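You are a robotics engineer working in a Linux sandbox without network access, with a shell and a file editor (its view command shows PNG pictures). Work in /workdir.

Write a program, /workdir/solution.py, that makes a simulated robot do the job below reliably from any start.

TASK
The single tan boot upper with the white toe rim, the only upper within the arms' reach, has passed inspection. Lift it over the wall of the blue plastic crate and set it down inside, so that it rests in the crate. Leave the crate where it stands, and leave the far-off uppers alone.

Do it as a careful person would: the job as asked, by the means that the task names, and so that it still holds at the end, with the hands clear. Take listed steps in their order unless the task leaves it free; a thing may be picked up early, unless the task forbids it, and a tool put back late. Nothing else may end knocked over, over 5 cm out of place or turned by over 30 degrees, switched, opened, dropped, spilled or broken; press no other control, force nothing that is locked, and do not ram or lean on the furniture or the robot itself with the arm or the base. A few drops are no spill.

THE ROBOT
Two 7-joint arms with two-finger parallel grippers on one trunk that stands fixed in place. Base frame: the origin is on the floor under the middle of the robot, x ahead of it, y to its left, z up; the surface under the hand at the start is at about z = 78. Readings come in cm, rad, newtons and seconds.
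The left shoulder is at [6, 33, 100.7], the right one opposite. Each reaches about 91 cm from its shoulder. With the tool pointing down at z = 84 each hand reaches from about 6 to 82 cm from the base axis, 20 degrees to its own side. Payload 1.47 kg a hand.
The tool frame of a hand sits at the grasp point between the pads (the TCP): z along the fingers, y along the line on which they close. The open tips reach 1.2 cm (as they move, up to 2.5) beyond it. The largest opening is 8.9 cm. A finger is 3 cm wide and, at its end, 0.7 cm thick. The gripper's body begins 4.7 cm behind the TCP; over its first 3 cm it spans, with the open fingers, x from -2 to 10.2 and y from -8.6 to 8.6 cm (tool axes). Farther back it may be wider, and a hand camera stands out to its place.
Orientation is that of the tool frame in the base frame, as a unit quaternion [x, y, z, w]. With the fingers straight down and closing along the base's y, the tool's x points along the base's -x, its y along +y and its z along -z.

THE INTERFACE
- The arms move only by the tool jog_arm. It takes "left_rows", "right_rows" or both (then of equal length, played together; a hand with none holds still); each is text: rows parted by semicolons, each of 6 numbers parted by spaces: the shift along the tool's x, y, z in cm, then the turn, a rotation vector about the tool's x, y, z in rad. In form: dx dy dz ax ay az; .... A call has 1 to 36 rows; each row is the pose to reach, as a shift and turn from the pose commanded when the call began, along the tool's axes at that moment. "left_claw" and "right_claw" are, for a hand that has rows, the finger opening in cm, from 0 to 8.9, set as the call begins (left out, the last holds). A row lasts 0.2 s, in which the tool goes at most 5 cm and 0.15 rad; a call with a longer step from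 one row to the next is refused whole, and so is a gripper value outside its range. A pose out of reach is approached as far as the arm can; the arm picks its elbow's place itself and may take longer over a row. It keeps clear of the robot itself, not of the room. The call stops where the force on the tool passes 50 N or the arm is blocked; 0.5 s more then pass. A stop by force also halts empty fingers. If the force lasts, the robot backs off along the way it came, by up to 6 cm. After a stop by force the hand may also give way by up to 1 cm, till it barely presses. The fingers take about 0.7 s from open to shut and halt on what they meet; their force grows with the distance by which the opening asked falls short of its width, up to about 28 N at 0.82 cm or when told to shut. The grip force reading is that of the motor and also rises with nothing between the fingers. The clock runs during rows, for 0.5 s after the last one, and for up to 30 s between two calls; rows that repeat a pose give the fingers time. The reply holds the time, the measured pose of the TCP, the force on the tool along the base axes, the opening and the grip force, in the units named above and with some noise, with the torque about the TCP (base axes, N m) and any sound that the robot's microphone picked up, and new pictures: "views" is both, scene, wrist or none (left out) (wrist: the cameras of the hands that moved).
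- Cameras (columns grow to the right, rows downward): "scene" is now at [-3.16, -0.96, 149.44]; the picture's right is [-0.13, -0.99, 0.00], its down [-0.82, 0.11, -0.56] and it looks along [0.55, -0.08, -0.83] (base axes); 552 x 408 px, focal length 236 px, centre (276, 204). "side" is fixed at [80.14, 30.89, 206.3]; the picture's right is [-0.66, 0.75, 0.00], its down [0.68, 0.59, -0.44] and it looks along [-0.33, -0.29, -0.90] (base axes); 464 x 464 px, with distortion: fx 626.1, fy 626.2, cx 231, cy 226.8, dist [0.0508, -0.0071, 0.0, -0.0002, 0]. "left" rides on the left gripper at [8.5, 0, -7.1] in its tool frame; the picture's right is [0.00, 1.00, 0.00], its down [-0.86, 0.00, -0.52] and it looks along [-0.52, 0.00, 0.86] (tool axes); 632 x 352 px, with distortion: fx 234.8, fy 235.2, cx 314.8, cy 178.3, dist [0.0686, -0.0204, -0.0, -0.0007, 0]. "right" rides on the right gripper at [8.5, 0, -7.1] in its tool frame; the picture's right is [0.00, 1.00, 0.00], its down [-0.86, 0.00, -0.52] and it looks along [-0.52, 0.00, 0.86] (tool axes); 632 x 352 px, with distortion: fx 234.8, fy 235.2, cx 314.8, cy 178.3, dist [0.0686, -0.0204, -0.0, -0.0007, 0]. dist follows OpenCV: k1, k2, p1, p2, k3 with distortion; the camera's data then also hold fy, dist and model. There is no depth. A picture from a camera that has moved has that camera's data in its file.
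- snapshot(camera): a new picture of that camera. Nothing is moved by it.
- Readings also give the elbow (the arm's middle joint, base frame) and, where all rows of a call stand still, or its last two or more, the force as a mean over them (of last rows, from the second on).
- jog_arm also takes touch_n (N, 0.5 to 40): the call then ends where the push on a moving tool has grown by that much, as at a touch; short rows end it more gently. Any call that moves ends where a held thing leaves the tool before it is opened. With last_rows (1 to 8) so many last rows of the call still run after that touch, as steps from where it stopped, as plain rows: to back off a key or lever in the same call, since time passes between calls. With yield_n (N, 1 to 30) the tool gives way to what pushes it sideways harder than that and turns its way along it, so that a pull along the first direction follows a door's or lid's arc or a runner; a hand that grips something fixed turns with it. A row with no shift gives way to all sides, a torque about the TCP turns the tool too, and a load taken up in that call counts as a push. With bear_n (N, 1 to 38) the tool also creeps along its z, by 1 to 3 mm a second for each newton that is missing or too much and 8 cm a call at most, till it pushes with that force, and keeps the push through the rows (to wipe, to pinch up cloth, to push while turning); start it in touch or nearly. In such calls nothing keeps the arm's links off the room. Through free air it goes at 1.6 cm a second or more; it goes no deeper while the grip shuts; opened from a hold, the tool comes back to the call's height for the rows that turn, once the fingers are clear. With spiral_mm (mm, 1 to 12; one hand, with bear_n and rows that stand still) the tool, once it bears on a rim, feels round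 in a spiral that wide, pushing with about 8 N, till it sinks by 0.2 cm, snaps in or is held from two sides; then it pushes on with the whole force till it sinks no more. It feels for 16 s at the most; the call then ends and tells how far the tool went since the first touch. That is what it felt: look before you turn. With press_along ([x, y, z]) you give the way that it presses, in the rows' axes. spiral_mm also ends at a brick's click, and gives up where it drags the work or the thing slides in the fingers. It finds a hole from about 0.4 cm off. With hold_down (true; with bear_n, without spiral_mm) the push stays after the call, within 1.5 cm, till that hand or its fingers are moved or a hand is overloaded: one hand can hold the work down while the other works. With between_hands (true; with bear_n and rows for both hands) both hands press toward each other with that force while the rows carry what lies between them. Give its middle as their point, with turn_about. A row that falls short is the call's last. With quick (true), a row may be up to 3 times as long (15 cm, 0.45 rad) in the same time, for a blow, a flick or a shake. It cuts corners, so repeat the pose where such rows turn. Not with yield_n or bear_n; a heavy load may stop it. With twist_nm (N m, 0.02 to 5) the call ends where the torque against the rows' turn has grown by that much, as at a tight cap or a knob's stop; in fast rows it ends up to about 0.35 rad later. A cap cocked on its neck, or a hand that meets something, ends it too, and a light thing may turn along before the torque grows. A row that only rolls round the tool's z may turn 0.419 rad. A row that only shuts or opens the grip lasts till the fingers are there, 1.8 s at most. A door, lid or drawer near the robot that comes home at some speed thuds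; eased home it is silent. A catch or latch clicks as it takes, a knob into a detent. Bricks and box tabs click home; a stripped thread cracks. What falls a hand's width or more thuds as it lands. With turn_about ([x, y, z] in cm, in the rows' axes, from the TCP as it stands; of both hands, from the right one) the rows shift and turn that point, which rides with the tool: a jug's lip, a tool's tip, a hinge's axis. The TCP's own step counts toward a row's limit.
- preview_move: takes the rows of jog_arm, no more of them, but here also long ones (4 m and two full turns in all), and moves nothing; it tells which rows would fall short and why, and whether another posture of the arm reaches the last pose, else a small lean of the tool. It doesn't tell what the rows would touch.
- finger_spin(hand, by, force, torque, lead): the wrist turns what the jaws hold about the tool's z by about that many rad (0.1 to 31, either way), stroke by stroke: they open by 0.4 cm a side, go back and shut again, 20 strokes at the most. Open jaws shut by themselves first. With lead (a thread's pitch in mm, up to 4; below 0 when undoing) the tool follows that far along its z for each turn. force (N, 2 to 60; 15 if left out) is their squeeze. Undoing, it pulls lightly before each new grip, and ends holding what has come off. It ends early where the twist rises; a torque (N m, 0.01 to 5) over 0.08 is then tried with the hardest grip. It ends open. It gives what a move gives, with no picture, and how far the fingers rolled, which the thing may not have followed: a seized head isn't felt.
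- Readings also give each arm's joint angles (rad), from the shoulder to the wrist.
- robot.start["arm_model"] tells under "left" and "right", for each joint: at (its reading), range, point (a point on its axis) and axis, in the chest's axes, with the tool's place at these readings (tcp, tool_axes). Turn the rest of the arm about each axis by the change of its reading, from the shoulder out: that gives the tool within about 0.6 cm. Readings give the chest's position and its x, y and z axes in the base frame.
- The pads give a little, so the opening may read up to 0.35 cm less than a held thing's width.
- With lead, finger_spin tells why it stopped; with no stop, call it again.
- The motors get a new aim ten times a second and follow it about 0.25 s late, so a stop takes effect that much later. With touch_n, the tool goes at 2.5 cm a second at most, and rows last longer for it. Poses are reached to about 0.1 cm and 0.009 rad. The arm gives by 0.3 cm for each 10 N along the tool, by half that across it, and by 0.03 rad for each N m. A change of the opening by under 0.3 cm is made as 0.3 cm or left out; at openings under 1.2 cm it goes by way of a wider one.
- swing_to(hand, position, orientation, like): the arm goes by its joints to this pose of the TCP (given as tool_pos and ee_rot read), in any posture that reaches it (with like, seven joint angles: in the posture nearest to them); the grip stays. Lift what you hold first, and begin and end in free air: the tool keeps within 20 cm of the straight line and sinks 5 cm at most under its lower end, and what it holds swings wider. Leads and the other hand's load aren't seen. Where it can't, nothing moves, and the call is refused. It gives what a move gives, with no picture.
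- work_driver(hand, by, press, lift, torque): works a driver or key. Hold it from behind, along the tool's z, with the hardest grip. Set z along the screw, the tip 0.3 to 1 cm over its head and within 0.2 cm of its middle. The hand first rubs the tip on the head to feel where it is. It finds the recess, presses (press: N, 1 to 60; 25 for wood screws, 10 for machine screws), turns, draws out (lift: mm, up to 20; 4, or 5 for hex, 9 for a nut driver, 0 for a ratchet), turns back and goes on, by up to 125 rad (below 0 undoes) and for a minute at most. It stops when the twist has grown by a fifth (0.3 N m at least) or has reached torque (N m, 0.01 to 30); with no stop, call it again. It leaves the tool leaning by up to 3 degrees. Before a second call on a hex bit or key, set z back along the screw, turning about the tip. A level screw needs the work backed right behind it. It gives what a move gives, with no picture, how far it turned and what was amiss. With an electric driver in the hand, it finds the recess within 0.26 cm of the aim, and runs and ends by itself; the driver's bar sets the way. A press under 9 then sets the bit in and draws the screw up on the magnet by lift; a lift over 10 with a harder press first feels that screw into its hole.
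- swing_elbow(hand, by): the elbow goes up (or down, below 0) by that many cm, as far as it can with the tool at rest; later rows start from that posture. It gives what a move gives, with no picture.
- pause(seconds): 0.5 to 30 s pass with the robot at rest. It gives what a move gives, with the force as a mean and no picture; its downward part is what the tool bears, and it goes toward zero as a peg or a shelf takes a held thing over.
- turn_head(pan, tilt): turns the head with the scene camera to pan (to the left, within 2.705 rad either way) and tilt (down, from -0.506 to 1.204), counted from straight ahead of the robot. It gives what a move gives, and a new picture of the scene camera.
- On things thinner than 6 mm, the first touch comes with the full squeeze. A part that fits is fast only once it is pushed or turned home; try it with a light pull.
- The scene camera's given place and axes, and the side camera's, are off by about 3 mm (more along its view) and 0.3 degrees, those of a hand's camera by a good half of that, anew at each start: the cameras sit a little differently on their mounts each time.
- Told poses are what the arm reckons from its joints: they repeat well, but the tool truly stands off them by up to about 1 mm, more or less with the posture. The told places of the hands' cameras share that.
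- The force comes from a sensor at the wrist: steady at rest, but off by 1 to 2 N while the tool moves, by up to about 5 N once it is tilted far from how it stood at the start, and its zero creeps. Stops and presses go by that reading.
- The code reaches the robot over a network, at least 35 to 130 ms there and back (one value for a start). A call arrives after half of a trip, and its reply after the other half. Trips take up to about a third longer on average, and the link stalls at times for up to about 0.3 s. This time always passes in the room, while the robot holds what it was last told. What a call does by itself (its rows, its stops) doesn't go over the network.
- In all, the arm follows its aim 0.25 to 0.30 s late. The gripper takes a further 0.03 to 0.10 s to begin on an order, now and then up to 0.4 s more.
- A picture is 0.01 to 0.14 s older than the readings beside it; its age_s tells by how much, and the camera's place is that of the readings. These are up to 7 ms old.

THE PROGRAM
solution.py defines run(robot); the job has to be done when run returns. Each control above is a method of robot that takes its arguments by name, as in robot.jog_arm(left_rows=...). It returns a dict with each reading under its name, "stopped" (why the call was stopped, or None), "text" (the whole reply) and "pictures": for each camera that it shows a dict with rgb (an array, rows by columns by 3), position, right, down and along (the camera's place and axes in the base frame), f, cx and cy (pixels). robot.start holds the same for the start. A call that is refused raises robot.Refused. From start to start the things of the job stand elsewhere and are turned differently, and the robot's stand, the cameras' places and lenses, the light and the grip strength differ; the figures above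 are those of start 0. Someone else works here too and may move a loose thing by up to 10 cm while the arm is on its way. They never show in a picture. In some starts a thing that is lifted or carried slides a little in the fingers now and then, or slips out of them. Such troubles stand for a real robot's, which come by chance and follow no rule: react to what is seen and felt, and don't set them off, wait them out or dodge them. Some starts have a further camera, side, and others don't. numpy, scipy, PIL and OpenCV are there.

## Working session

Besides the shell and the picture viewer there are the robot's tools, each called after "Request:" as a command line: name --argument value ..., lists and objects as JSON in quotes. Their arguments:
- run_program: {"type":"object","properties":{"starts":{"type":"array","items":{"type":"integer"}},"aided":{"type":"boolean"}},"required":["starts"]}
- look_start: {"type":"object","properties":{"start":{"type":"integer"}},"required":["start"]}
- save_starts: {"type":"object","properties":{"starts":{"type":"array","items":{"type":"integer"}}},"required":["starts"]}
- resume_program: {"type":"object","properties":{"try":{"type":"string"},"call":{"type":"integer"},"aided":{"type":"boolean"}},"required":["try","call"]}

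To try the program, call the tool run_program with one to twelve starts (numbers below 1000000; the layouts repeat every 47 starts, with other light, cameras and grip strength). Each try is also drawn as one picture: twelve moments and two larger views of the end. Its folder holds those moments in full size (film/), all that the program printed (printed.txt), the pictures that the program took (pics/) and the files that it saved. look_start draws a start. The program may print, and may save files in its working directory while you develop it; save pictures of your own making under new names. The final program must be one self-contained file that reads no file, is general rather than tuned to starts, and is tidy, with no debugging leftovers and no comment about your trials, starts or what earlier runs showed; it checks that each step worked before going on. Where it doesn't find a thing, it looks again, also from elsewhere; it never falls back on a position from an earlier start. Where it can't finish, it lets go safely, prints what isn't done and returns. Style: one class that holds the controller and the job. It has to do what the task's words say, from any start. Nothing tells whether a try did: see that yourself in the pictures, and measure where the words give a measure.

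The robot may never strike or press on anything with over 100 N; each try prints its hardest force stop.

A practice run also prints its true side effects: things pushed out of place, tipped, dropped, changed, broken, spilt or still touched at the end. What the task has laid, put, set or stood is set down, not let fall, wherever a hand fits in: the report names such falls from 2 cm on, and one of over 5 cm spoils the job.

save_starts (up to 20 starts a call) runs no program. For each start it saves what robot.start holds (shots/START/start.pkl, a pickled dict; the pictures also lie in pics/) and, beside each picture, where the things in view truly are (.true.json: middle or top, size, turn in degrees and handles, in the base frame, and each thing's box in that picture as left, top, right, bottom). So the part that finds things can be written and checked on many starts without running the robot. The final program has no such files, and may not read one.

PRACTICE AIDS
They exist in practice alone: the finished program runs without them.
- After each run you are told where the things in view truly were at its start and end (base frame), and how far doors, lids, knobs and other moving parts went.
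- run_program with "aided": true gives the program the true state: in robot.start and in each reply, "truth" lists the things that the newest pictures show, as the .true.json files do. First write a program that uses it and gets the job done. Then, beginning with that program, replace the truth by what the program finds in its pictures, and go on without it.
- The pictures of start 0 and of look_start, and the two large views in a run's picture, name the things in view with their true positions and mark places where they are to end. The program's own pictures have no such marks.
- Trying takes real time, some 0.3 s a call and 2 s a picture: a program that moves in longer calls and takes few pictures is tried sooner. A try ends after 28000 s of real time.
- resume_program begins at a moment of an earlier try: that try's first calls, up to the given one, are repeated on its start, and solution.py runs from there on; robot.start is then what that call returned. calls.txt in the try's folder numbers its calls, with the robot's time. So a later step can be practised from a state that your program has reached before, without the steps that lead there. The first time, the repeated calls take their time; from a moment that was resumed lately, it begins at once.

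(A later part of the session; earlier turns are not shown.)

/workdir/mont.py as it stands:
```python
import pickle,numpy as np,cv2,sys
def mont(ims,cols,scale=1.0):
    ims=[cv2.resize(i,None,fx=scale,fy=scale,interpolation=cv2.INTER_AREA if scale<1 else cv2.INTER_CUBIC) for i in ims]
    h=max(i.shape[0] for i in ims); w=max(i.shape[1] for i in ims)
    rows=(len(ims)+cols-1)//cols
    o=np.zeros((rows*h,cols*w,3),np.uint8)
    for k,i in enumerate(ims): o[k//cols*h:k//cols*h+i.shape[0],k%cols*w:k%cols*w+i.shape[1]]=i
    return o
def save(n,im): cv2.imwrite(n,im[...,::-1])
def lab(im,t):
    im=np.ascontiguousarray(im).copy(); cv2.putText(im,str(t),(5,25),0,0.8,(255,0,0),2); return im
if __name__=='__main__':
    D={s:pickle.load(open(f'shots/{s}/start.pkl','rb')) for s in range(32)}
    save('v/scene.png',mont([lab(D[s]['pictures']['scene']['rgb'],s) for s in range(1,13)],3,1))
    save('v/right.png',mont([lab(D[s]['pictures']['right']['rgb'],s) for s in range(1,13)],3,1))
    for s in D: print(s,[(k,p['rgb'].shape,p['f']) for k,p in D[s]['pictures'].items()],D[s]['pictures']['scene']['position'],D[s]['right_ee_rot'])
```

```bash
cd /workdir && cat main.py
```

```text
"""Lift the single boot upper over the wall of the blue crate and set it down inside.

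The upper and the crate are found by fitting their outlines to the pictures of the head
camera and both hand cameras. The hand, the grip and the place in the crate are chosen
together, for reach and for room. Lengths are in cm, angles in rad, poses 4 x 4 matrices.
"""
import itertools

import cv2
import numpy as np
from scipy import ndimage
from scipy.spatial.transform import Rotation

UP = np.array([0.0, 0.0, 1.0])
TABLE, FLOOR, RIM = 78.0, 79.2, 95.0      # heights: table top, crate's floor, crate's rim
OUTER, INNER = np.array([20.0, 15.0]), np.array([18.1, 13.1])   # crate's half sizes
HEADROOM = 3.5                            # between the carried upper and the rim

SIDE = {"left": 1, "right": -1}
SHOULDER = {hand: np.array([6.0, 33.0 * side, 100.7]) for hand, side in SIDE.items()}
REACH = 64.0                              # from shoulder to wrist, arm all but straight
OPEN = 8.9

# The upper's own frame: x to the toe, z up, the origin on the ground under the collar.
# Level sections: height, x of the back, widest part and front, half width, taper.
SECTIONS = [(0.3, -8.1, 0.4, 11.0, 8.3, 0.25), (2.2, -7.7, 1.0, 15.6, 8.4, 0.25),
            (5.0, -7.2, 1.1, 10.2, 6.9, 0.20), (8.0, -6.5, 0.6, 6.2, 5.2, 0.10),
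            (11.5, -5.3, 0.0, 4.3, 3.6, 0.00), (14.5, -5.4, 0.0, 3.8, 2.5, -0.20)]
TOE_RIM = [(17.8, 0.0, 0.0), (15.5, 4.5, 0.0), (15.5, -4.5, 0.0)]
MIDDLE = np.array([1.0, 0.0, 6.6])
RESTING_ROLLS = (0.0, 1.85, -1.85)        # it stands, or lies on either side
# Where it can be pinched: the point, the way in, the closing line, the jaws' opening,
# and the turn by which it sags when it hangs from there.
SITES = [((-0.4, 0.0, 13.2), (0.0, 0.0, -1.0), (0.0, 1.0, 0.0), OPEN, (-0.1, 0.12, -0.3)),
         ((0.7, 7.2, 3.0), (0.0, -0.47, 0.88), (0.0, 0.88, 0.47), 7.0, (0.0, 0.0, 0.0)),
         ((0.7, -7.2, 3.0), (0.0, 0.47, 0.88), (0.0, -0.88, 0.47), 7.0, (0.0, 0.0, 0.0))]


def outline():
    """The upper's sections as rings of points."""
    angle = np.linspace(0, 2 * np.pi, 20, endpoint=False)
    cos, sin = np.cos(angle), np.sin(angle)
    return np.array([np.c_[wide + np.where(cos > 0, front - wide, wide - back) * cos,
                           half * sin * (1 - taper * abs(cos)), np.full(len(cos), z)]
                     for z, back, wide, front, half, taper in SECTIONS])


RINGS = outline()
SLICES = np.concatenate([RINGS[:-1], RINGS[1:]], axis=1)
SKIN = np.vstack([*RINGS, TOE_RIM])
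BOX = np.array([(x * (OUTER[0] - inset), y * (OUTER[1] - inset), z) for x in (-1, 1)
                for y in (-1, 1) for inset, z in ((0.8, TABLE), (0.3, RIM))])


def pose_of(position=(0, 0, 0), turn=(0, 0, 0)):
    pose = np.eye(4)
    pose[:3, :3], pose[:3, 3] = Rotation.from_rotvec(turn).as_matrix(), position
    return pose


def apply(pose, points):
    return np.asarray(points) @ pose[:3, :3].T + pose[:3, 3]


def shifted(pose, shift):
    return pose_of(shift) @ pose


def turned(pose, turn, about):
    return pose_of(about, turn) @ pose_of(-np.asarray(about)) @ pose


def unit(vector):
    return vector / max(np.linalg.norm(vector), 1e-9)


def wrap(angle):
    return (angle + np.pi) % (2 * np.pi) - np.pi


def tool_pose(position, heading, tilt, roll=0.0):
    """Fingers down, camera toward the heading; tilt lifts the fingers that way."""
    return pose_of(position, Rotation.from_euler("ZYX", [heading, -tilt, np.pi + roll]).as_rotvec())


def tool_angles(hand, pose):
    """Heading, tilt and roll of a tool, the heading within the sweep of that wrist."""
    heading, pitch, spin = Rotation.from_matrix(pose[:3, :3]).as_euler("ZYX")
    centre = -0.7 * SIDE[hand]
    return np.array([centre + wrap(heading - centre), -pitch, wrap(spin - np.pi)])


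def stretch(hand, position, pose):
    """How far the wrist is from the shoulder, with the tool turned as in pose."""
    arm = position - 24.7 * pose[:3, 2] - SHOULDER[hand]
    along = arm @ pose[:3, 2]
    across = np.sqrt(np.maximum((arm * arm).sum(-1) - along ** 2, 0))
    return np.hypot(along, across - 7.6)


def strain(hand, position, pose):
    """The cost of a posture: it grows as the arm straightens, folds up or winds its wrist."""
    length = stretch(hand, position, pose)
    arm = position - SHOULDER[hand]
    wind = abs(tool_angles(hand, pose)[0] - np.arctan2(arm[..., 1], arm[..., 0]))
    cost = np.maximum(length - 56, 0) ** 2 / 20 + np.maximum(28 - length, 0) + 0.2 * wind ** 2
    return np.where((length > REACH) | (wind > 2.2), np.inf, cost)


def drawn_in(hand, pose, limit=REACH - 2):
    """The pose, moved level toward the shoulder as far as the reach asks."""
    inward = unit((SHOULDER[hand] - pose[:3, 3]) * (1, 1, 0))
    for _ in range(50):
        if stretch(hand, pose[:3, 3], pose) <= limit:
            break
        pose = shifted(pose, inward)
    return pose


def gripper(opening):
    """Points on the outside of the gripper, in the tool frame."""
    tip, knuckle = opening / 2 + 0.7, opening / 2 + 4.2
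    rows = [(1.5, tip, 1.2), (-1.5, tip, 1.2), (2, knuckle, -4.7), (-2, knuckle, -4.7),
            (2, knuckle, -7.7), (-2, knuckle, -7.7), (10.2, 2.5, -4.7), (-4, 3, -9), (-4.5, 3, -15)]
    return np.array([(x, side * y, z) for x, y, z in rows for side in (-1, 1)])


def project(view, points):
    local = (points - view["at"]) @ view["axes"]
    return local[..., :2] / np.maximum(local[..., 2:], 2.0) * view["focal"] + view["centre"]


def sample(view, image, points, outside=0):
    """The image's values where the points are seen."""
    column, row = np.moveaxis(project(view, points), -1, 0)
    return ndimage.map_coordinates(image, [row, column], order=0, cval=outside)


def silhouette(pieces, shape):
    """The mask covered by convex pieces, each given by its points in the picture."""
    mask = np.zeros(shape, np.uint8)
    for piece in np.round(np.clip(pieces, -1500, 1500) * 16).astype(np.int32):
        cv2.fillConvexPoly(mask, cv2.convexHull(piece), 1, cv2.LINE_8, 4)
    return mask


def covered(view, image, pieces):
    """The sum of the image over the silhouette of convex pieces in the room."""
    seen = project(view, pieces)
    low = np.maximum(np.floor(seen.min((0, 1))), 0).astype(int)
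    high = np.minimum(np.ceil(seen.max((0, 1))) + 1, image.shape[::-1]).astype(int)
    if (high <= low).any():
        return 0.0
    window = image[low[1]:high[1], low[0]:high[0]]
    mask = silhouette(seen - low, window.shape)
    return cv2.mean(window, mask)[0] * cv2.countNonZero(mask)


def climb(score, pose, about, steps, rounds):
    """Shift and turn a pose, in ever smaller steps, while its score grows."""
    best = score(pose)
    moves = [sign * move for move in np.diag(steps) if move.any() for sign in (1, -1)]
    for size in 0.5 ** np.arange(rounds):
        for _ in range(10):
            before = best
            for move in moves:
                trial = shifted(turned(pose, size * move[3:], apply(pose, about)), size * move[:3])
                value = score(trial)
                if value > best:
                    best, pose = value, trial
            if best == before:
                break
    return best, pose


class Packer:
    """The controller and the job. A step that goes wrong raises RuntimeError."""

    def __init__(self, robot):
        self.robot = robot
        self.state = dict(robot.start)
        self.views = []
        self.crate = None
        self.upper = None
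        self.others = None      # places of the far-off uppers
        self.grip = None        # the grip in use, from shutting the jaws till opening them

    # ---- moving

    def command(self, name, **arguments):
        try:
            reply = getattr(self.robot, name)(**arguments)
        except self.robot.Refused as refusal:
            raise RuntimeError(f"{name} was refused: {refusal}") from refusal
        self.state.update(reply)
        return reply

    def tool(self, hand):
        turn = Rotation.from_quat(self.state[f"{hand}_ee_rot"]).as_rotvec()
        return pose_of(self.state[f"{hand}_tool_pos"], turn)

    @staticmethod
    def between(hand, start, goal, step, turn):
        """Poses from start to goal, at most a step and a turn apart."""
        first = np.r_[start[:3, 3], tool_angles(hand, start)]
        change = np.r_[goal[:3, 3], tool_angles(hand, goal)] - first
        count = int(max(np.linalg.norm(change[:3]) / step, np.linalg.norm(change[3:]) / turn)) + 1
        values = first + np.outer(np.arange(1, count + 1) / count, change)
        return [tool_pose(value[:3], *value[3:]) for value in values]

    def rows(self, hand, poses):
        steps = np.linalg.inv(self.tool(hand)) @ np.array(poses)
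        rows = np.c_[steps[:, :3, 3], Rotation.from_matrix(steps[:, :3, :3]).as_rotvec()]
        return {f"{hand}_rows": ";".join(" ".join(f"{v:.4f}" for v in row) for row in rows)}

    def jog(self, hand, goal, step=4.0, **options):
        """Move toward the goal and tell by how much the tool fell short of it."""
        poses = self.between(hand, self.tool(hand), goal, step, min(0.035 * step, 0.1))
        for first in range(0, len(poses), 28):
            rows = self.rows(hand, poses[first:first + 28])
            if self.command("jog_arm", **rows, **options)["stopped"]:
                break
        return np.linalg.norm(self.tool(hand)[:3, 3] - goal[:3, 3])

    def move(self, hand, goal, step=4.0, **options):
        if self.jog(hand, goal, step, **options) > 1.5:
            raise RuntimeError(f"the {hand} hand didn't get there: {self.state['stopped']}")

    def jaws(self, hand, opening):
        still = ";".join(["0 0 0 0 0 0"] * 5)
        self.command("jog_arm", **{f"{hand}_rows": still, f"{hand}_claw": opening})

    def reachable(self, hand, goals):
        stops = [self.tool(hand), *goals]
        poses = [pose for start, goal in zip(stops, goals)
                 for pose in self.between(hand, start, goal, 25.0, 0.6)]
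        return "every row is in reach" in self.command("preview_move", **self.rows(hand, poses))["text"]

    def rise(self, hand, height=RIM + 13):
        """Bring an empty hand above everything on the table."""
        tool = self.tool(hand)
        if tool[2, 3] < height - 1:
            self.jog(hand, drawn_in(hand, shifted(tool, (height - tool[2, 3]) * UP), REACH - 0.5), 2.5)

    def park(self, hand):
        """Put a hand out of the way, with its camera on the middle of the table."""
        goal = tool_pose((26, 46 * SIDE[hand], 122), -0.9 * SIDE[hand], 1.35)
        if np.allclose(self.tool(hand), goal, atol=0.5):
            return
        self.rise(hand)
        if self.jog(hand, goal) > 3 and not self.state["stopped"]:
            self.command("swing_to", hand=hand, position=goal[:3, 3].tolist(),
                         orientation=Rotation.from_matrix(goal[:3, :3]).as_quat().tolist())

    def make_room(self, hand):
        for other in SIDE:
            if other != hand:
                self.park(other)

    # ---- seeing

    def look(self):
        self.views = [self.read(camera, self.command("snapshot", camera=camera)["pictures"][camera])
                      for camera in ("scene", *SIDE)]

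    def read(self, camera, picture):
        """Balance a picture on the white table, straighten it and sort its pixels by colour."""
        image = cv2.GaussianBlur(picture["rgb"].astype(np.float32), (0, 0), 0.7)
        whiteness = image.min(2)
        image /= image[whiteness >= np.percentile(whiteness, 88)].mean(0)
        image = np.dstack([image, np.ones_like(whiteness)])
        view = {"at": np.array(picture["position"], float),
                "axes": np.column_stack([picture["right"], picture["down"], picture["along"]]),
                "focal": np.array([picture["f"], picture.get("fy", picture["f"])]),
                "centre": np.array([picture["cx"], picture["cy"]])}
        if "dist" in picture:
            lens = np.vstack([np.c_[np.diag(view["focal"]), view["centre"]], UP])
            image = cv2.undistort(image, lens, np.array(picture["dist"], float))
        red, green, blue, seen = np.moveaxis(image, 2, 0)
        low, high = image[..., :3].min(2), image[..., :3].max(2)
        view["light"] = low > 0.55
        view["tan"] = (red > 0.13) & (red < 0.72) & (blue < 0.62 * red) & (abs(green - 0.75 * red) < 0.15 * red)
        view["blue"] = (blue > 0.14) & (blue > 1.45 * red) & (green - red < 0.45 * (blue - red))
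        black = (high < 0.3) & (blue < 1.45 * red + 0.03)
        fringe = ndimage.binary_dilation(black | view["tan"], np.ones((3, 3)))
        view["dark"] = fringe & (low < 0.75) & ~view["tan"] & ~view["blue"]
        view["hidden"] = (seen < 0.99) | self.arms_mask(camera, view, seen.shape)
        if camera in SIDE:
            fingers = int(view["centre"][1] + 0.11 * view["focal"][1])
            view["hidden"][fingers:] |= view["dark"][fingers:]
        return view

    def arms_mask(self, camera, view, shape):
        mask = np.zeros(shape, np.uint8)
        for hand in SIDE.keys() - {camera}:
            wrist, palm = apply(self.tool(hand), [(0, 0, -27), (0, 0, -6)])
            joints = [SHOULDER[hand], np.array(self.state[f"{hand}_elbow"]), wrist, palm]
            for point in np.vstack([np.linspace(a, b, 9) for a, b in zip(joints, joints[1:])]):
                depth = (point - view["at"]) @ view["axes"][:, 2]
                if depth > 10:
                    centre = tuple(int(v) for v in project(view, point))
                    cv2.circle(mask, centre, int(7 * view["focal"][0] / depth), 1, -1)
        return mask > 0

    def scorer(self, images, near, pieces):
        """A function that rates a pose by the evidence under its silhouettes, in square cm."""
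        ranges = np.array([np.linalg.norm(near - view["at"]) for view in self.views])
        shares = np.minimum(1, 40 / ranges)
        weights = shares / shares.sum() * (ranges / [view["focal"][0] for view in self.views]) ** 2

        def score(pose):
            solid = np.maximum(apply(pose, pieces), (-np.inf, -np.inf, TABLE))
            return sum(weight * covered(view, image, solid)
                       for weight, view, image in zip(weights, self.views, images))
        return score

    def heaps(self, images, width, least):
        """Places over the table where the evidence of all the views heaps up, best first."""
        grid = np.stack(np.meshgrid(np.arange(16, 116, 2.0), np.arange(-84, 100, 2.0),
                                    np.arange(TABLE + 2, RIM + 8, 2.0), indexing="ij"), -1)
        votes = np.array([sample(view, image, grid) for view, image in zip(self.views, images)])
        solid = (votes.min(0) > -0.3) & (votes.max(0) > 0.9)
        mass = ndimage.gaussian_filter((solid * np.maximum(votes.sum(0), 0)).sum(2), width / 2)
        peaks = (mass == ndimage.maximum_filter(mass, width + 1)) & (mass > least)
        return list(grid[:, :, 2][peaks][np.argsort(-mass[peaks])])
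< truncated lines 327-365 >
...value:
            value, pose = level, plain
        most = self.scorer([abs(image) for image in images], near, SLICES)(pose)
        self.note("fit", value, most, level)
        return pose if value > max(20, 0.4 * most) else None

    def find_upper(self):
        """The upper is the one nearest to the robot; the rest are noted, to be left alone."""
        images = self.upper_evidence()
        places = self.heaps(images, 8, 0.8)
        if self.others is None:
            self.others = [place for place in places if np.hypot(*place[:2]) > 80 and place[1] > 45]
        places = [place for place in places if np.hypot(*place[:2]) < 100 and place[1] < 70
                  and all(np.linalg.norm(place - other) > 18 for other in self.others)]
        for place in places[:3]:
            ground = FLOOR if self.inset(place) > 0 else TABLE
            seeds = []
            for roll, yaw in itertools.product(RESTING_ROLLS, np.arange(0, 2 * np.pi, np.pi / 9)):
                seed = pose_of(turn=yaw * UP) @ pose_of(turn=(roll, 0, 0))
                middle = np.r_[place[:2], ground + (5.0 if roll else MIDDLE[2])]
                seeds.append(shifted(seed, middle - apply(seed, MIDDLE)))
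            pose = self.fit_upper(images, seeds)
            if pose is not None:
                self.upper = pose
                return True
        return False

    def observe(self):
        self.look()
        return self.find_crate() and self.find_upper()

    def look_down_on(self, place):
        hand = min(SIDE, key=lambda side: np.linalg.norm(place - SHOULDER[side]))
        outward = unit((place - SHOULDER[hand]) * (1, 1, 0))
        goal = tool_pose(np.r_[place[:2], RIM + 21] - 10 * outward, np.arctan2(outward[1], outward[0]), 0.8)
        self.make_room(hand)
        self.rise(hand)
        self.jog(hand, drawn_in(hand, goal))
        return self.observe()

    def search(self):
        """Find both things, from the parking places or else from over the table."""
        for hand in SIDE:
            self.park(hand)
        self.command("turn_head", pan=0.0, tilt=0.8)
        if self.observe():
            middle = apply(self.upper, MIDDLE)
            if self.inset(middle) < -3 or self.look_down_on(middle):
                return True
        places = [] if self.crate is None else [self.crate[:3, 3] + TABLE * UP]
        places += [np.array([x, y, TABLE]) for x, y in ((50, -35), (55, 0), (55, 35), (80, -20))]
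        return any(self.look_down_on(place) for place in places)

    # ---- planning

    def inset(self, points, half=INNER):
        """How far points lie inside the crate's walls, seen from above; below 0 outside."""
        return (half - abs(apply(np.linalg.inv(self.crate), points)[..., :2])).min(-1)

    def rests_in_crate(self):
        skin = apply(self.upper, SKIN)
        return self.inset(skin).min() > -2.5 and skin[:, 2].min() < FLOOR + 2.5

    def clearance(self, points, inside):
        """How far points on one side of the crate's wall keep from it, sideways or above."""
        sideways = self.inset(points) if inside else -self.inset(points, OUTER)
        return np.maximum(sideways, points[..., 2] - RIM).min(-1)

    def grips(self):
        """All the ways to pinch the upper as it lies, cheapest first."""
        grips = []
        for point, way_in, line, opening, sag in SITES:
            point = apply(self.upper, point)
            way_in, line, sag = np.array([way_in, line, sag]) @ self.upper[:3, :3].T
            if way_in[2] > -0.2 or point[2] < TABLE + 6:
                continue
            across = np.arctan2(line[1], line[0])
            for hand, side, tilt, roll in itertools.product(
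                    SIDE, (-1, 1), (0.0, 0.25, 0.45, 0.62, 0.8), (0.0, -0.2, 0.2, -0.4, 0.4)):
                tool = tool_pose(point, across + side * np.pi / 2, tilt, roll)
                bend = np.cross(line, tool[:3, 1]) * np.sign(line @ tool[:3, 1])
                bend = unit(bend) * np.arcsin(min(np.linalg.norm(bend), 1))
                hanging = turned(self.upper, sag + bend, point)
                grip = {"hand": hand, "tool": tool, "opening": opening,
                        "hover": shifted(tool, 8 * UP - 4 * tool[:3, 2]),
                        "resting": np.linalg.inv(tool) @ self.upper,
                        "hanging": np.linalg.inv(tool) @ hanging}
                gap = self.clearance(apply(tool, gripper(opening)), self.inset(point) > -1)
                top = self.lifted(grip, tool)
                pulled = np.r_[top[:2, 3] - point[:2], 0]
                rubs = pulled.any() and self.inset(apply(hanging, SKIN) + pulled, OUTER).max() > -1
                grip["cost"] = (strain(hand, np.array([point, grip["hover"][:3, 3]]), tool).max()
                                + (8 if sag.any() else 3) * np.linalg.norm(bend) + abs(tilt - 0.55)
                                + 2 * max(2 - gap, 0) ** 2 + 0.1 * np.linalg.norm(pulled) + 6 * rubs)
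                if np.isfinite(grip["cost"]) and gap > -0.5 and way_in @ tool[:3, 2] > 0.3:
                    grips.append(grip)
        return sorted(grips, key=lambda grip: grip["cost"])

    @staticmethod
    def climb_needed(grip, tool):
        """How far the tool has to rise for the hanging upper to pass over the rim."""
        return RIM + HEADROOM - apply(tool @ grip["hanging"], SKIN)[:, 2].min()

    def lifted(self, grip, tool):
        return drawn_in(grip["hand"], shifted(tool, max(self.climb_needed(grip, tool), 0) * UP))

    def berth(self, grip):
        """The cost and the tool's pose of the best place for the upper on the crate's floor."""
        hand, start = grip["hand"], grip["tool"]
        depth = start[2, 3] - max(apply(start @ grip["resting"], SKIN)[:, 2].min(), TABLE)
        start = shifted(start, (FLOOR + depth) * UP - start[:3, 3])
        rise = self.climb_needed(grip, start) * UP
        load = np.vstack([apply(grip[shape], SKIN) for shape in ("resting", "hanging")])
        nudges = np.array(list(itertools.product(np.arange(-6, 6.1, 0.75), np.arange(-4, 4.1, 0.5))))
        best = (np.inf, None)
        for yaw in np.radians(np.arange(0, 360, 5)):
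            local = pose_of(turn=yaw * UP) @ start
            extent = apply(local, load)[:, :2]
            low, high = extent.min(0), extent.max(0)
            room = INNER - (high - low) / 2 - abs(nudges)
            fits = room.min(1) > 0
            if not fits.any():
                continue
            tool = self.crate @ shifted(local, np.r_[-(low + high) / 2, 0])
            shifts = nudges[fits] @ self.crate[:3, :2].T
            gap = self.clearance(apply(tool, gripper(grip["opening"])) + shifts[:, None], True)
            places = tool[:3, 3] + shifts
            cost = (np.maximum(strain(hand, places, tool), strain(hand, places + rise, tool))
                    + (np.maximum(4 - room[fits], 0) ** 2).sum(1) / 2
                    + np.where(gap > 0, 2 * np.maximum(2 - gap, 0) ** 2, np.inf))
            if cost.min() < best[0]:
                best = (cost.min(), shifted(tool, shifts[cost.argmin()]))
        return best

    def staging_place(self, grip):
        """The tool's pose for setting the upper on bare table, within reach of both arms."""
        hand, tool = grip["hand"], grip["tool"]
        shifts = np.array(list(itertools.product(np.arange(-30, 31, 2.0), np.arange(-50, 51, 2.0), [0])))
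        skin = apply(self.upper, SKIN)
        foot = np.c_[skin[:, :2], np.full(len(skin), TABLE)] + shifts[:, None]
        free = self.inset(foot, OUTER).max(1) < -3
        for view in self.views:
            things = [silhouette(project(view, pieces), view["light"].shape)
                      for pieces in (apply(self.upper, SKIN[None]), apply(self.crate, BOX[None]))]
            bare = view["light"] | view["hidden"] | ndimage.binary_dilation(sum(things), iterations=4)
            free &= sample(view, ndimage.binary_erosion(bare, iterations=2, border_value=1), foot, 1).all(1)
        places = tool[:3, 3] + shifts
        farthest = np.max([np.linalg.norm(places - shoulder, axis=1) for shoulder in SHOULDER.values()], 0)
        cost = np.where(free & (np.linalg.norm(shifts, axis=1) > 5), farthest + strain(hand, places, tool), np.inf)
        return shifted(tool, shifts[cost.argmin()]) if np.isfinite(cost.min()) else None

    def plan(self):
        """The best grip that an arm can carry through; failing that, one for a move on the table."""
        grips, totals = self.grips(), []
        for grip in grips:
            if len(totals) >= 8 and grip["cost"] > sorted(total for total, _ in totals)[7]:
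                break
            cost, grip["goal"] = self.berth(grip)
            totals.append((grip["cost"] + cost, grip))
        for total, grip in sorted(totals, key=lambda entry: entry[0])[:8]:
            self.note("plan", total, grip)
            if np.isfinite(total) and self.workable(grip):
                return dict(grip, staging=False)
        for grip in grips[:4]:
            grip["goal"] = self.staging_place(grip)
            if grip["goal"] is not None and self.workable(grip):
                return dict(grip, staging=True)
        raise RuntimeError("neither arm can take the upper where it lies")

    def workable(self, grip):
        tool, goal = grip["tool"], grip["goal"]
        above = shifted(goal, self.climb_needed(grip, goal) * UP)
        return self.reachable(grip["hand"], [grip["hover"], tool, self.lifted(grip, tool), above, goal])

    # ---- the job

    def approach(self):
        """Bring open jaws round the upper, following it if it turns out to be elsewhere."""
        for _ in range(5):
            grip = self.plan()
            hand = grip["hand"]
            self.make_room(hand)
            self.rise(hand, grip["hover"][2, 3] - 2)
            self.move(hand, grip["hover"], **{f"{hand}_claw": grip["opening"]})
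            if not self.observe():
                raise RuntimeError("lost sight of the upper")
            tool = self.upper @ np.linalg.inv(grip["resting"])
            if np.linalg.norm(tool[:3, 3] - grip["tool"][:3, 3]) < 2.5 and tool[:3, 1] @ grip["tool"][:3, 1] > 0.96:
                grip["tool"] = shifted(grip["tool"], tool[:3, 3] - grip["tool"][:3, 3])
                self.move(hand, shifted(grip["tool"], 6 * UP - 3 * grip["tool"][:3, 2]), 2.0, touch_n=10)
                self.move(hand, grip["tool"], 1.5, touch_n=10)
                return grip
        raise RuntimeError("the upper doesn't keep still")

    def pick_up(self, grip):
        hand, tool = grip["hand"], grip["tool"]
        if self.observe():
            point = (self.upper @ np.linalg.inv(grip["resting"]))[:3, 3]
            self.note("between", point - tool[:3, 3])
            if np.linalg.norm((point - tool[:3, 3])[:2]) > 2.5:
                raise RuntimeError("the upper isn't between the jaws")
        self.grip = grip
        self.jaws(hand, 0.0)
        self.move(hand, shifted(tool, 6 * UP), 1.5)
        self.move(hand, self.lifted(grip, tool), 2.5)
        self.check_load()
        if self.climb_needed(grip, self.tool(hand)) > 1:
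            self.move(hand, self.lifted(grip, self.tool(hand)), 2.0)

    def check_load(self):
        """See that the upper is in the jaws, how it hangs there, and where the crate is now."""
        grip, tool = self.grip, self.tool(self.grip["hand"])
        self.look()
        self.find_crate()
        pose = self.fit_upper(self.upper_evidence(), [tool @ grip["hanging"], tool @ grip["resting"]])
        if pose is None or np.linalg.norm(apply(pose, SKIN) - tool[:3, 3], axis=1).min() > 6:
            grip["lost"] = True
            raise RuntimeError("the upper isn't in the jaws")
        grip["hanging"] = np.linalg.inv(tool) @ pose
        self.note("hang", pose)

    def carry_to_crate(self):
        """Bring the upper over its place, till a look from there finds nothing to correct."""
        grip, hand = self.grip, self.grip["hand"]
        for attempt in range(4):
            cost, goal = self.berth(grip)
            self.note("berth", cost, goal)
            if goal is None:
                raise RuntimeError("the crate is out of reach with this grip")
            above = shifted(goal, self.climb_needed(grip, goal) * UP)
            far = np.linalg.norm(above[:3, 3] - self.tool(hand)[:3, 3]) > 4
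            self.move(hand, above, 2.5)
            if attempt and not far:
                break
            self.check_load()
        return goal

    def set_down(self, goal):
        """Lower the upper till the ground bears it."""
        hand = self.grip["hand"]
        self.jog(hand, shifted(goal, 3 * UP), 2.0, touch_n=8)
        self.jog(hand, shifted(goal, -0.5 * UP), 0.5, touch_n=6)
        if self.tool(hand)[2, 3] > goal[2, 3] + 3:
            raise RuntimeError("the upper met something on the way down")

    def let_go(self):
        hand, opening = self.grip["hand"], self.grip["opening"]
        self.jaws(hand, opening)
        self.grip = None
        tool = self.tool(hand)
        self.jog(hand, drawn_in(hand, shifted(tool, 8 * UP - 4 * tool[:3, 2]), REACH), 1.5)

    def transfer(self):
        grip = self.approach()
        self.pick_up(grip)
        if grip["staging"]:
            goal = grip["goal"]
            self.move(grip["hand"], self.lifted(grip, goal), 2.5)
        else:
            goal = self.carry_to_crate()
        self.set_down(goal)
        self.let_go()

    def recover(self):
        """Empty the hand safely: an upper that is still held goes back where it was taken."""
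        grip = self.grip
        if grip is None:
            return
        hand = grip["hand"]
        try:
            if not grip.get("lost"):
                self.check_load()
                if self.inset(self.tool(hand)[:3, 3], OUTER) > -15:
                    self.jog(hand, self.lifted(grip, self.tool(hand)), 2.5)
                    self.jog(hand, self.lifted(grip, grip["tool"]), 2.5)
                self.jog(hand, shifted(grip["tool"], 6 * UP), 2.5)
                self.set_down(grip["tool"])
        except RuntimeError as trouble:
            print(f"While putting the upper back: {trouble}")
        self.let_go()

    def run(self):
        reason = "the upper doesn't rest in the crate"
        for attempts_left in range(6, -1, -1):
            try:
                if not self.search():
                    reason = "the upper or the crate is nowhere to be seen"
                    break
                if self.rests_in_crate():
                    reason = None
                    break
                if attempts_left:
                    self.transfer()
            except RuntimeError as trouble:
                print(f"Starting over: {trouble}")
                self.recover()
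        for hand in SIDE:
            self.rise(hand)
        print("Done: the upper rests in the crate." if reason is None else f"Not done: {reason}.")

    def note(self, *a): pass


def run(robot):
    Packer(robot).run()
```

```bash
cd /workdir && cat offline.py && cat vis.py && cat showlog.py && cat reach0.py && ls runs shots | head -80
```

```text
import sys,glob,time,pickle
import numpy as np
from main import *
import vis
from mont import *
class Fake:
    start={}; Refused=KeyError
class Off(Packer):
    def note(s,*a): s.notes.append(a)
def setup(P,raw):
    P.notes=[]; P.views=[]
    for c,p,r in raw:
        P.state.update(r); v=P.read(c,p); v['im']=vis.read(c,p,r)['im']; v['f']=v['focal']; P.views.append(v)
def cerr(P,tc): return (P.crate[:2,3]-tc['top'][:2]).round(1), round((np.degrees(np.arctan2(P.crate[1,0],P.crate[0,0]))-tc['yaw']+90)%180-90,1)
if __name__=='__main__':
  for d in sorted(glob.glob('runs/00[56]_*')):
    L=vis.load(d); P=Off(Fake())
    for t in sys.argv[1].split(','):
        if t not in L: continue
        raw=L[t]['raw']
        if t=='near': raw=[x for x in L['after']['raw'] if x[0]!=raw[0][0]]+raw[:1]
        setup(P,raw); t0=time.time(); a=P.find_crate(); b=P.find_upper(); tb=L[t]['tb']
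        print(d[5:],t,a,*cerr(P,L[t]['tc']),b,(apply(P.upper,MIDDLE)-tb['centre']).round(1),'yaw',round(np.degrees(np.arctan2(P.upper[1,0],P.upper[0,0]))),P.upper[2,:3].round(2),[np.round(n[1:]).astype(int).tolist() for n in P.notes],'in' if P.rests_in_crate() else '','%.1fs'%(time.time()-t0),len(P.others))
import numpy as np, cv2, pickle, glob
from scipy.spatial.transform import Rotation
UP=np.array([0,0,1.])
SHOULDER = {"left": np.array([6.0, 33.0, 100.7]), "right": np.array([6.0, -33.0, 100.7])}
def yawed(a): return Rotation.from_rotvec([0,0,a]).as_matrix()
def project(view,P):
    d=(P-view['at'])@view['axes']; z=np.maximum(d[...,2:],2.0)
    return d[...,:2]/z*view['f']+view['centre']
def paint(mask,uv,val=1):
    cv2.fillConvexPoly(mask,cv2.convexHull(np.round(np.clip(uv,-1500,1500)*16).astype(np.int32)),val,cv2.LINE_8,4)
def read(name,pic,reading):
    rgb=pic['rgb']; f=pic['f']; K=np.array([[f,0,pic['cx']],[0,pic.get('fy',f),pic['cy']],[0,0,1]])
    im=cv2.GaussianBlur(rgb.astype(np.float32),(0,0),0.7); lo=im.min(2)
    im/=im[lo>=np.percentile(lo,88)].mean(0)
    im=np.dstack([im,np.ones(lo.shape,np.float32)])
    if 'dist' in pic: im=cv2.undistort(im,K,np.array(pic['dist'],float))
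    r,g,b,seen=im.transpose(2,0,1); seen=seen>0.99
    v=dict(name=name,at=np.array(pic['position'],float),axes=np.column_stack([pic['right'],pic['down'],pic['along']]),f=np.diag(K)[:2],centre=K[:2,2],im=im[...,:3])
    v['tan']=seen&(r>0.13)&(r<0.72)&(b<0.62*r)&(g>0.6*r)&(g<0.9*r)
    v['blue']=seen&(b>0.14)&(b>1.45*r)&(g-r<0.45*(b-r))
    v['dark']=seen&~v['tan']&~v['blue']&(im[...,:3].max(2)<0.3)&(b<1.45*r+0.03)
    fringe=cv2.dilate((v['tan']|v['dark']).astype(np.uint8),np.ones((3,3),np.uint8))>0
    v['dark']=fringe&seen&~v['tan']&~v['blue']&(im[...,:3].min(2)<0.75)
    hid=(~seen).astype(np.uint8)
    if name!='scene': hid[205:]|=v['dark'][205:]
    for h in SHOULDER:
        if h==name: continue
        tcp=np.array(reading[h+'_tool_pos']); z=Rotation.from_quat(reading[h+'_ee_rot']).as_matrix()[:,2]
        J=[SHOULDER[h],np.array(reading[h+'_elbow']),tcp-27*z,tcp-6*z]
        for a,c in zip(J,J[1:]):
            for p in np.linspace(a,c,9):
                depth=(p-v['at'])@v['axes'][:,2]
                if depth>10: cv2.circle(hid,tuple(int(x) for x in project(v,p)),int(7*f/depth),1,-1)
    v['hidden']=hid>0
    return v
def evidence(v,crate=None):
    e=np.where(v['dark'],0.4,-1.0).astype(np.float32)
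    if crate is not None:
        m=np.zeros(e.shape,np.uint8); paint(m,project(v,crate)); e[(m>0)&~v['dark']]=-0.25
    e[v['hidden']]=0; e[v['tan']]=1
    return e
def cover(v,e,pieces):
    uv=project(v,pieces); lo=np.maximum(np.floor(uv.min((0,1))),0).astype(int); hi=np.minimum(np.ceil(uv.max((0,1)))+1,e.shape[::-1]).astype(int)
    if (hi<=lo).any(): return 0.0
    m=np.zeros((hi-lo)[::-1],np.uint8)
    for p in uv-lo: paint(m,p)
    win=e[lo[1]:hi[1],lo[0]:hi[0]]
    return cv2.mean(win,m)[0]*cv2.countNonZero(m)
def climb(score,x,steps,rounds=4):
    x=np.array(x,float); steps=np.array(steps,float); best=score(x)
    for _ in range(rounds):
        for _ in range(12):
            before=best
            for d in np.diag(steps)[steps>0]:
                for sg in (1,-1):
                    s=score(x+sg*d)
                    if s>best: best,x=s,x+sg*d; break
            if best==before: break
        steps/=2
    return best,x
TH=np.linspace(0,2*np.pi,20,endpoint=False)
def rings(T):
    c,s=np.cos(TH),np.sin(TH)
    return np.array([np.c_[w+np.where(c>0,fr-w,w-bk)*c,vc+hf*s*(1-tp*abs(c)),z+0*c] for z,bk,w,fr,vc,hf,tp in T])
def pieces(Rg): return np.concatenate([Rg[:-1],Rg[1:]],1)
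def box(cx,cy,yaw,top=(20,15),bot=(19.5,14.5),zs=(78,95)):
    q=np.array([[1,1],[1,-1],[-1,-1],[-1,1]]); P=np.vstack([np.c_[q*bot,[zs[0]]*4],np.c_[q*top,[zs[1]]*4]])
    return P@yawed(yaw).T+[cx,cy,0]
def load(d):
    out={}; tb=tc=None
    for t,c,p,r in pickle.load(open(d+'/log.pkl','rb')):
        for x in r.get('truth',[]):
            if 'upper' in x['name']: tb=x
            if x['name']=='pass crate': tc=x
        o=out.setdefault(t,dict(raw=[])); o['raw'].append((c,p,r)); o['tb']=tb; o['tc']=tc
    st={}
    for t,o in out.items():
        for c,p,r in o['raw']:
            if c=='scene': continue
            C=np.column_stack([p['right'],p['down'],p['along']]); Ct=np.array([[0,1,0],[-.856,0,-.517],[-.517,0,.856]]).T
            R=C@Ct.T; tcp=np.array(p['position'])-R@[8.5,0,-7.1]; w=tcp-27*R[:,2]; d=np.linalg.norm(w-SHOULDER[c])
            st.update({c+'_tool_pos':tcp,c+'_ee_rot':Rotation.from_matrix(R).as_quat(),c+'_elbow':(w*.45+SHOULDER[c]*.55)+UP*np.sqrt(max(0,32**2-d*d/4))})
        for c,p,r in o['raw']:
            for k in st: r.setdefault(k,st[k])
    return out
def show(v,e=None,pcs=(),at=None,size=230,half=20):
    im=(np.clip(v['im'],0,1)*255).astype(np.uint8) if e is None else np.dstack([((e+1)*127).astype(np.uint8)]*3)
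    c=project(v,at); h=v['f'][0]*half/max((at-v['at'])@v['axes'][:,2],15); k=size/2/h
    im=cv2.warpAffine(im,np.array([[k,0,size/2-k*c[0]],[0,k,size/2-k*c[1]]]),(size,size))
    for P in pcs:
        m=np.zeros((size,size),np.uint8)
        for p in (project(v,P)-c)*k+size/2: paint(m,p)
        cv2.drawContours(im,cv2.findContours(m,0,1)[0],-1,(255,0,255),1)
    return im
import pickle,sys
from mont import *
L=pickle.load(open(sys.argv[1]+'/log.pkl','rb'))
sc=float(sys.argv[3]) if len(sys.argv)>3 else 1
if len(sys.argv)>4: L=[l for l in L if l[0] in sys.argv[4].split(',')]
save('v/log.png',mont([lab(p['rgb'][:352],str(t)+' '+c) for t,c,p,r in L],int(sys.argv[2]),sc))
import pickle,json,glob,numpy as np
from base import frame
def stretch(S,p,R):
    z=R[:,2]; d=p-24.7*z-S; a=d@z; r=np.linalg.norm(d-a*z); return np.hypot(a,r-7.6)
def truth(s):
    th={}
    for f in glob.glob(f'shots/{s}/pics/*.true.json'):
        for t in json.load(open(f))['things']: th[t['name']]=t
    b=[t for n,t in th.items() if 'upper' in n][0]; c=np.array(b['corners']); d=c[1]-c[3]
    H=np.arctan2(d[1],d[0])-np.radians(94.2-85)
    return np.array(b['centre'][:2]),H,np.array(th['pass crate']['top'][:2]),np.radians(th['pass crate']['yaw'])
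SH={'left':np.array([6,33,100.7]),'right':np.array([6,-33,100.7])}
def best(bc,H,cc,cy,devs=(0,)):
    g=np.r_[bc-1.1*np.array([np.cos(H),np.sin(H)]),91]; out={}
    for arm,S in SH.items():
      for flip in (0,np.pi):
        o=[]
        for tilt in np.radians([15,25,35,45]):
          s1=max(stretch(S,g,frame(H+flip,tilt)),stretch(S,g+[0,0,10],frame(H+flip,tilt)))
          for k in (0,np.pi):
           for dv in devs:
            ph=cy+k+np.radians(dv); p=np.r_[cc-3.7*np.array([np.cos(ph),np.sin(ph)]),92.5]
            s2=max(stretch(S,p+[0,0,23],frame(ph+flip,tilt+(0.2 if flip==0 else 0))),stretch(S,p,frame(ph+flip,tilt)))
            o.append((round(max(s1,s2),1),round(s1),round(s2),round(np.degrees(tilt)),dv))
        out[arm[0]+('h' if flip==0 else 't')]=tuple(float(x) for x in min(o))
    return out
if __name__=='__main__':
  for s in range(32):
    t=truth(s); o=best(*t); o2=best(*t,devs=(-30,-15,0,15,30))
    print(s,t[0],round(np.degrees(t[1])),t[2],round(np.degrees(t[3])),'| rh',o['rh'][0],o2['rh'][0],'lt',o['lt'][:3],o2['lt'][0])
runs:
003_start0
004_start0
005_start1
005_start20
005_start3
005_start31
005_start7
005_start8
006_start11
006_start14
006_start17
006_start2
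006_start21
006_start26
006_start5
006_start9

shots:
0
1
10
11
12
13
14
15
16
17
18
19
2
20
21
22
23
24
25
26
27
28
29
3
30
31
4
5
6
7
8
9
```

```bash
cd /workdir && sed -n 320,385p main.py; cat mont.py
```

```text
                                    np.arange(TABLE + 2, RIM + 8, 2.0), indexing="ij"), -1)
        votes = np.array([sample(view, image, grid) for view, image in zip(self.views, images)])
        solid = (votes.min(0) > -0.3) & (votes.max(0) > 0.9)
        mass = ndimage.gaussian_filter((solid * np.maximum(votes.sum(0), 0)).sum(2), width / 2)
        peaks = (mass == ndimage.maximum_filter(mass, width + 1)) & (mass > least)
        return list(grid[:, :, 2][peaks][np.argsort(-mass[peaks])])

    def find_crate(self):
        images = [np.select([view["hidden"] | view["tan"] | view["dark"], view["blue"]], [-0.02, 1], -0.4)
                  .astype(np.float32) for view in self.views]
        places = self.heaps(images, 12, 1.0)[:2]
        if not places:
            return False
        seeds = [pose_of(place * (1, 1, 0), yaw * UP) for place in places
                 for yaw in np.arange(0, np.pi, np.pi / 6)]
        if self.crate is not None:
            seeds.append(self.crate)
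        score = self.scorer(images, places[0], BOX[None])
        fits = [climb(score, seed, (0, 0, 0), (4, 4, 0, 0, 0, 0.25), 2) for seed in seeds]
        value, crate = climb(score, max(fits, key=lambda fit: fit[0])[1], (0, 0, 0), (1, 1, 0, 0, 0, 0.06), 3)
        if value < 300:
            return False
        self.crate = crate
        return True

    def upper_evidence(self):
        """Per view, how much each pixel speaks for the upper; the crate may be hiding it."""
        images = []
        for view in self.views:
            crate = silhouette(project(view, apply(self.crate, BOX[None])), view["tan"].shape) > 0
            images.append(np.select([view["tan"], view["hidden"], view["dark"], crate],
                                    [1, 0, 0.4, -0.25], -1).astype(np.float32))
        return images

    def fit_upper(self, images, seeds):
        """The best pose near one of the seeds, or None where that doesn't look like the upper."""
        near = apply(seeds[0], MIDDLE)
        score = self.scorer(images, near, SLICES)
        seeds = sorted(seeds, key=score, reverse=True)[:12]
        fits = [climb(score, seed, MIDDLE, (3, 3, 0, 0, 0, 0.3), 2) for seed in seeds]
        fits.sort(key=lambda fit: -fit[0])
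        level, plain = climb(score, fits[0][1], MIDDLE, (1, 1, 0, 0, 0, 0.08), 3)
        value, pose = max((climb(score, fit[1], MIDDLE, (1.5, 1.5, 1.5, 0.15, 0.15, 0.15), 3)
                           for fit in fits[:4]), key=lambda fit: fit[0])
        if self.grip is None and plain[2, 2] > 0.999 and level > 0.93 * value:
            value, pose = level, plain
        most = self.scorer([abs(image) for image in images], near, SLICES)(pose)
        self.note("fit", value, most, level)
        return pose if value > max(20, 0.4 * most) else None

    def find_upper(self):
        """The upper is the one nearest to the robot; the rest are noted, to be left alone."""
        images = self.upper_evidence()
        places = self.heaps(images, 8, 0.8)
        if self.others is None:
            self.others = [place for place in places if np.hypot(*place[:2]) > 80 and place[1] > 45]
        places = [place for place in places if np.hypot(*place[:2]) < 100 and place[1] < 70
                  and all(np.linalg.norm(place - other) > 18 for other in self.others)]
        for place in places[:3]:
            ground = FLOOR if self.inset(place) > 0 else TABLE
            seeds = []
            for roll, yaw in itertools.product(RESTING_ROLLS, np.arange(0, 2 * np.pi, np.pi / 9)):
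                seed = pose_of(turn=yaw * UP) @ pose_of(turn=(roll, 0, 0))
                middle = np.r_[place[:2], ground + (5.0 if roll else MIDDLE[2])]
                seeds.append(shifted(seed, middle - apply(seed, MIDDLE)))
            pose = self.fit_upper(images, seeds)
import pickle,numpy as np,cv2,sys
def mont(ims,cols,scale=1.0):
    ims=[cv2.resize(i,None,fx=scale,fy=scale,interpolation=cv2.INTER_AREA if scale<1 else cv2.INTER_CUBIC) for i in ims]
    h=max(i.shape[0] for i in ims); w=max(i.shape[1] for i in ims)
    rows=(len(ims)+cols-1)//cols
    o=np.zeros((rows*h,cols*w,3),np.uint8)
    for k,i in enumerate(ims): o[k//cols*h:k//cols*h+i.shape[0],k%cols*w:k%cols*w+i.shape[1]]=i
    return o
def save(n,im): cv2.imwrite(n,im[...,::-1])
def lab(im,t):
    im=np.ascontiguousarray(im).copy(); cv2.putText(im,str(t),(5,25),0,0.8,(255,0,0),2); return im
if __name__=='__main__':
    D={s:pickle.load(open(f'shots/{s}/start.pkl','rb')) for s in range(32)}
    save('v/scene.png',mont([lab(D[s]['pictures']['scene']['rgb'],s) for s in range(1,13)],3,1))
    save('v/right.png',mont([lab(D[s]['pictures']['right']['rgb'],s) for s in range(1,13)],3,1))
    for s in D: print(s,[(k,p['rgb'].shape,p['f']) for k,p in D[s]['pictures'].items()],D[s]['pictures']['scene']['position'],D[s]['right_ee_rot'])
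```

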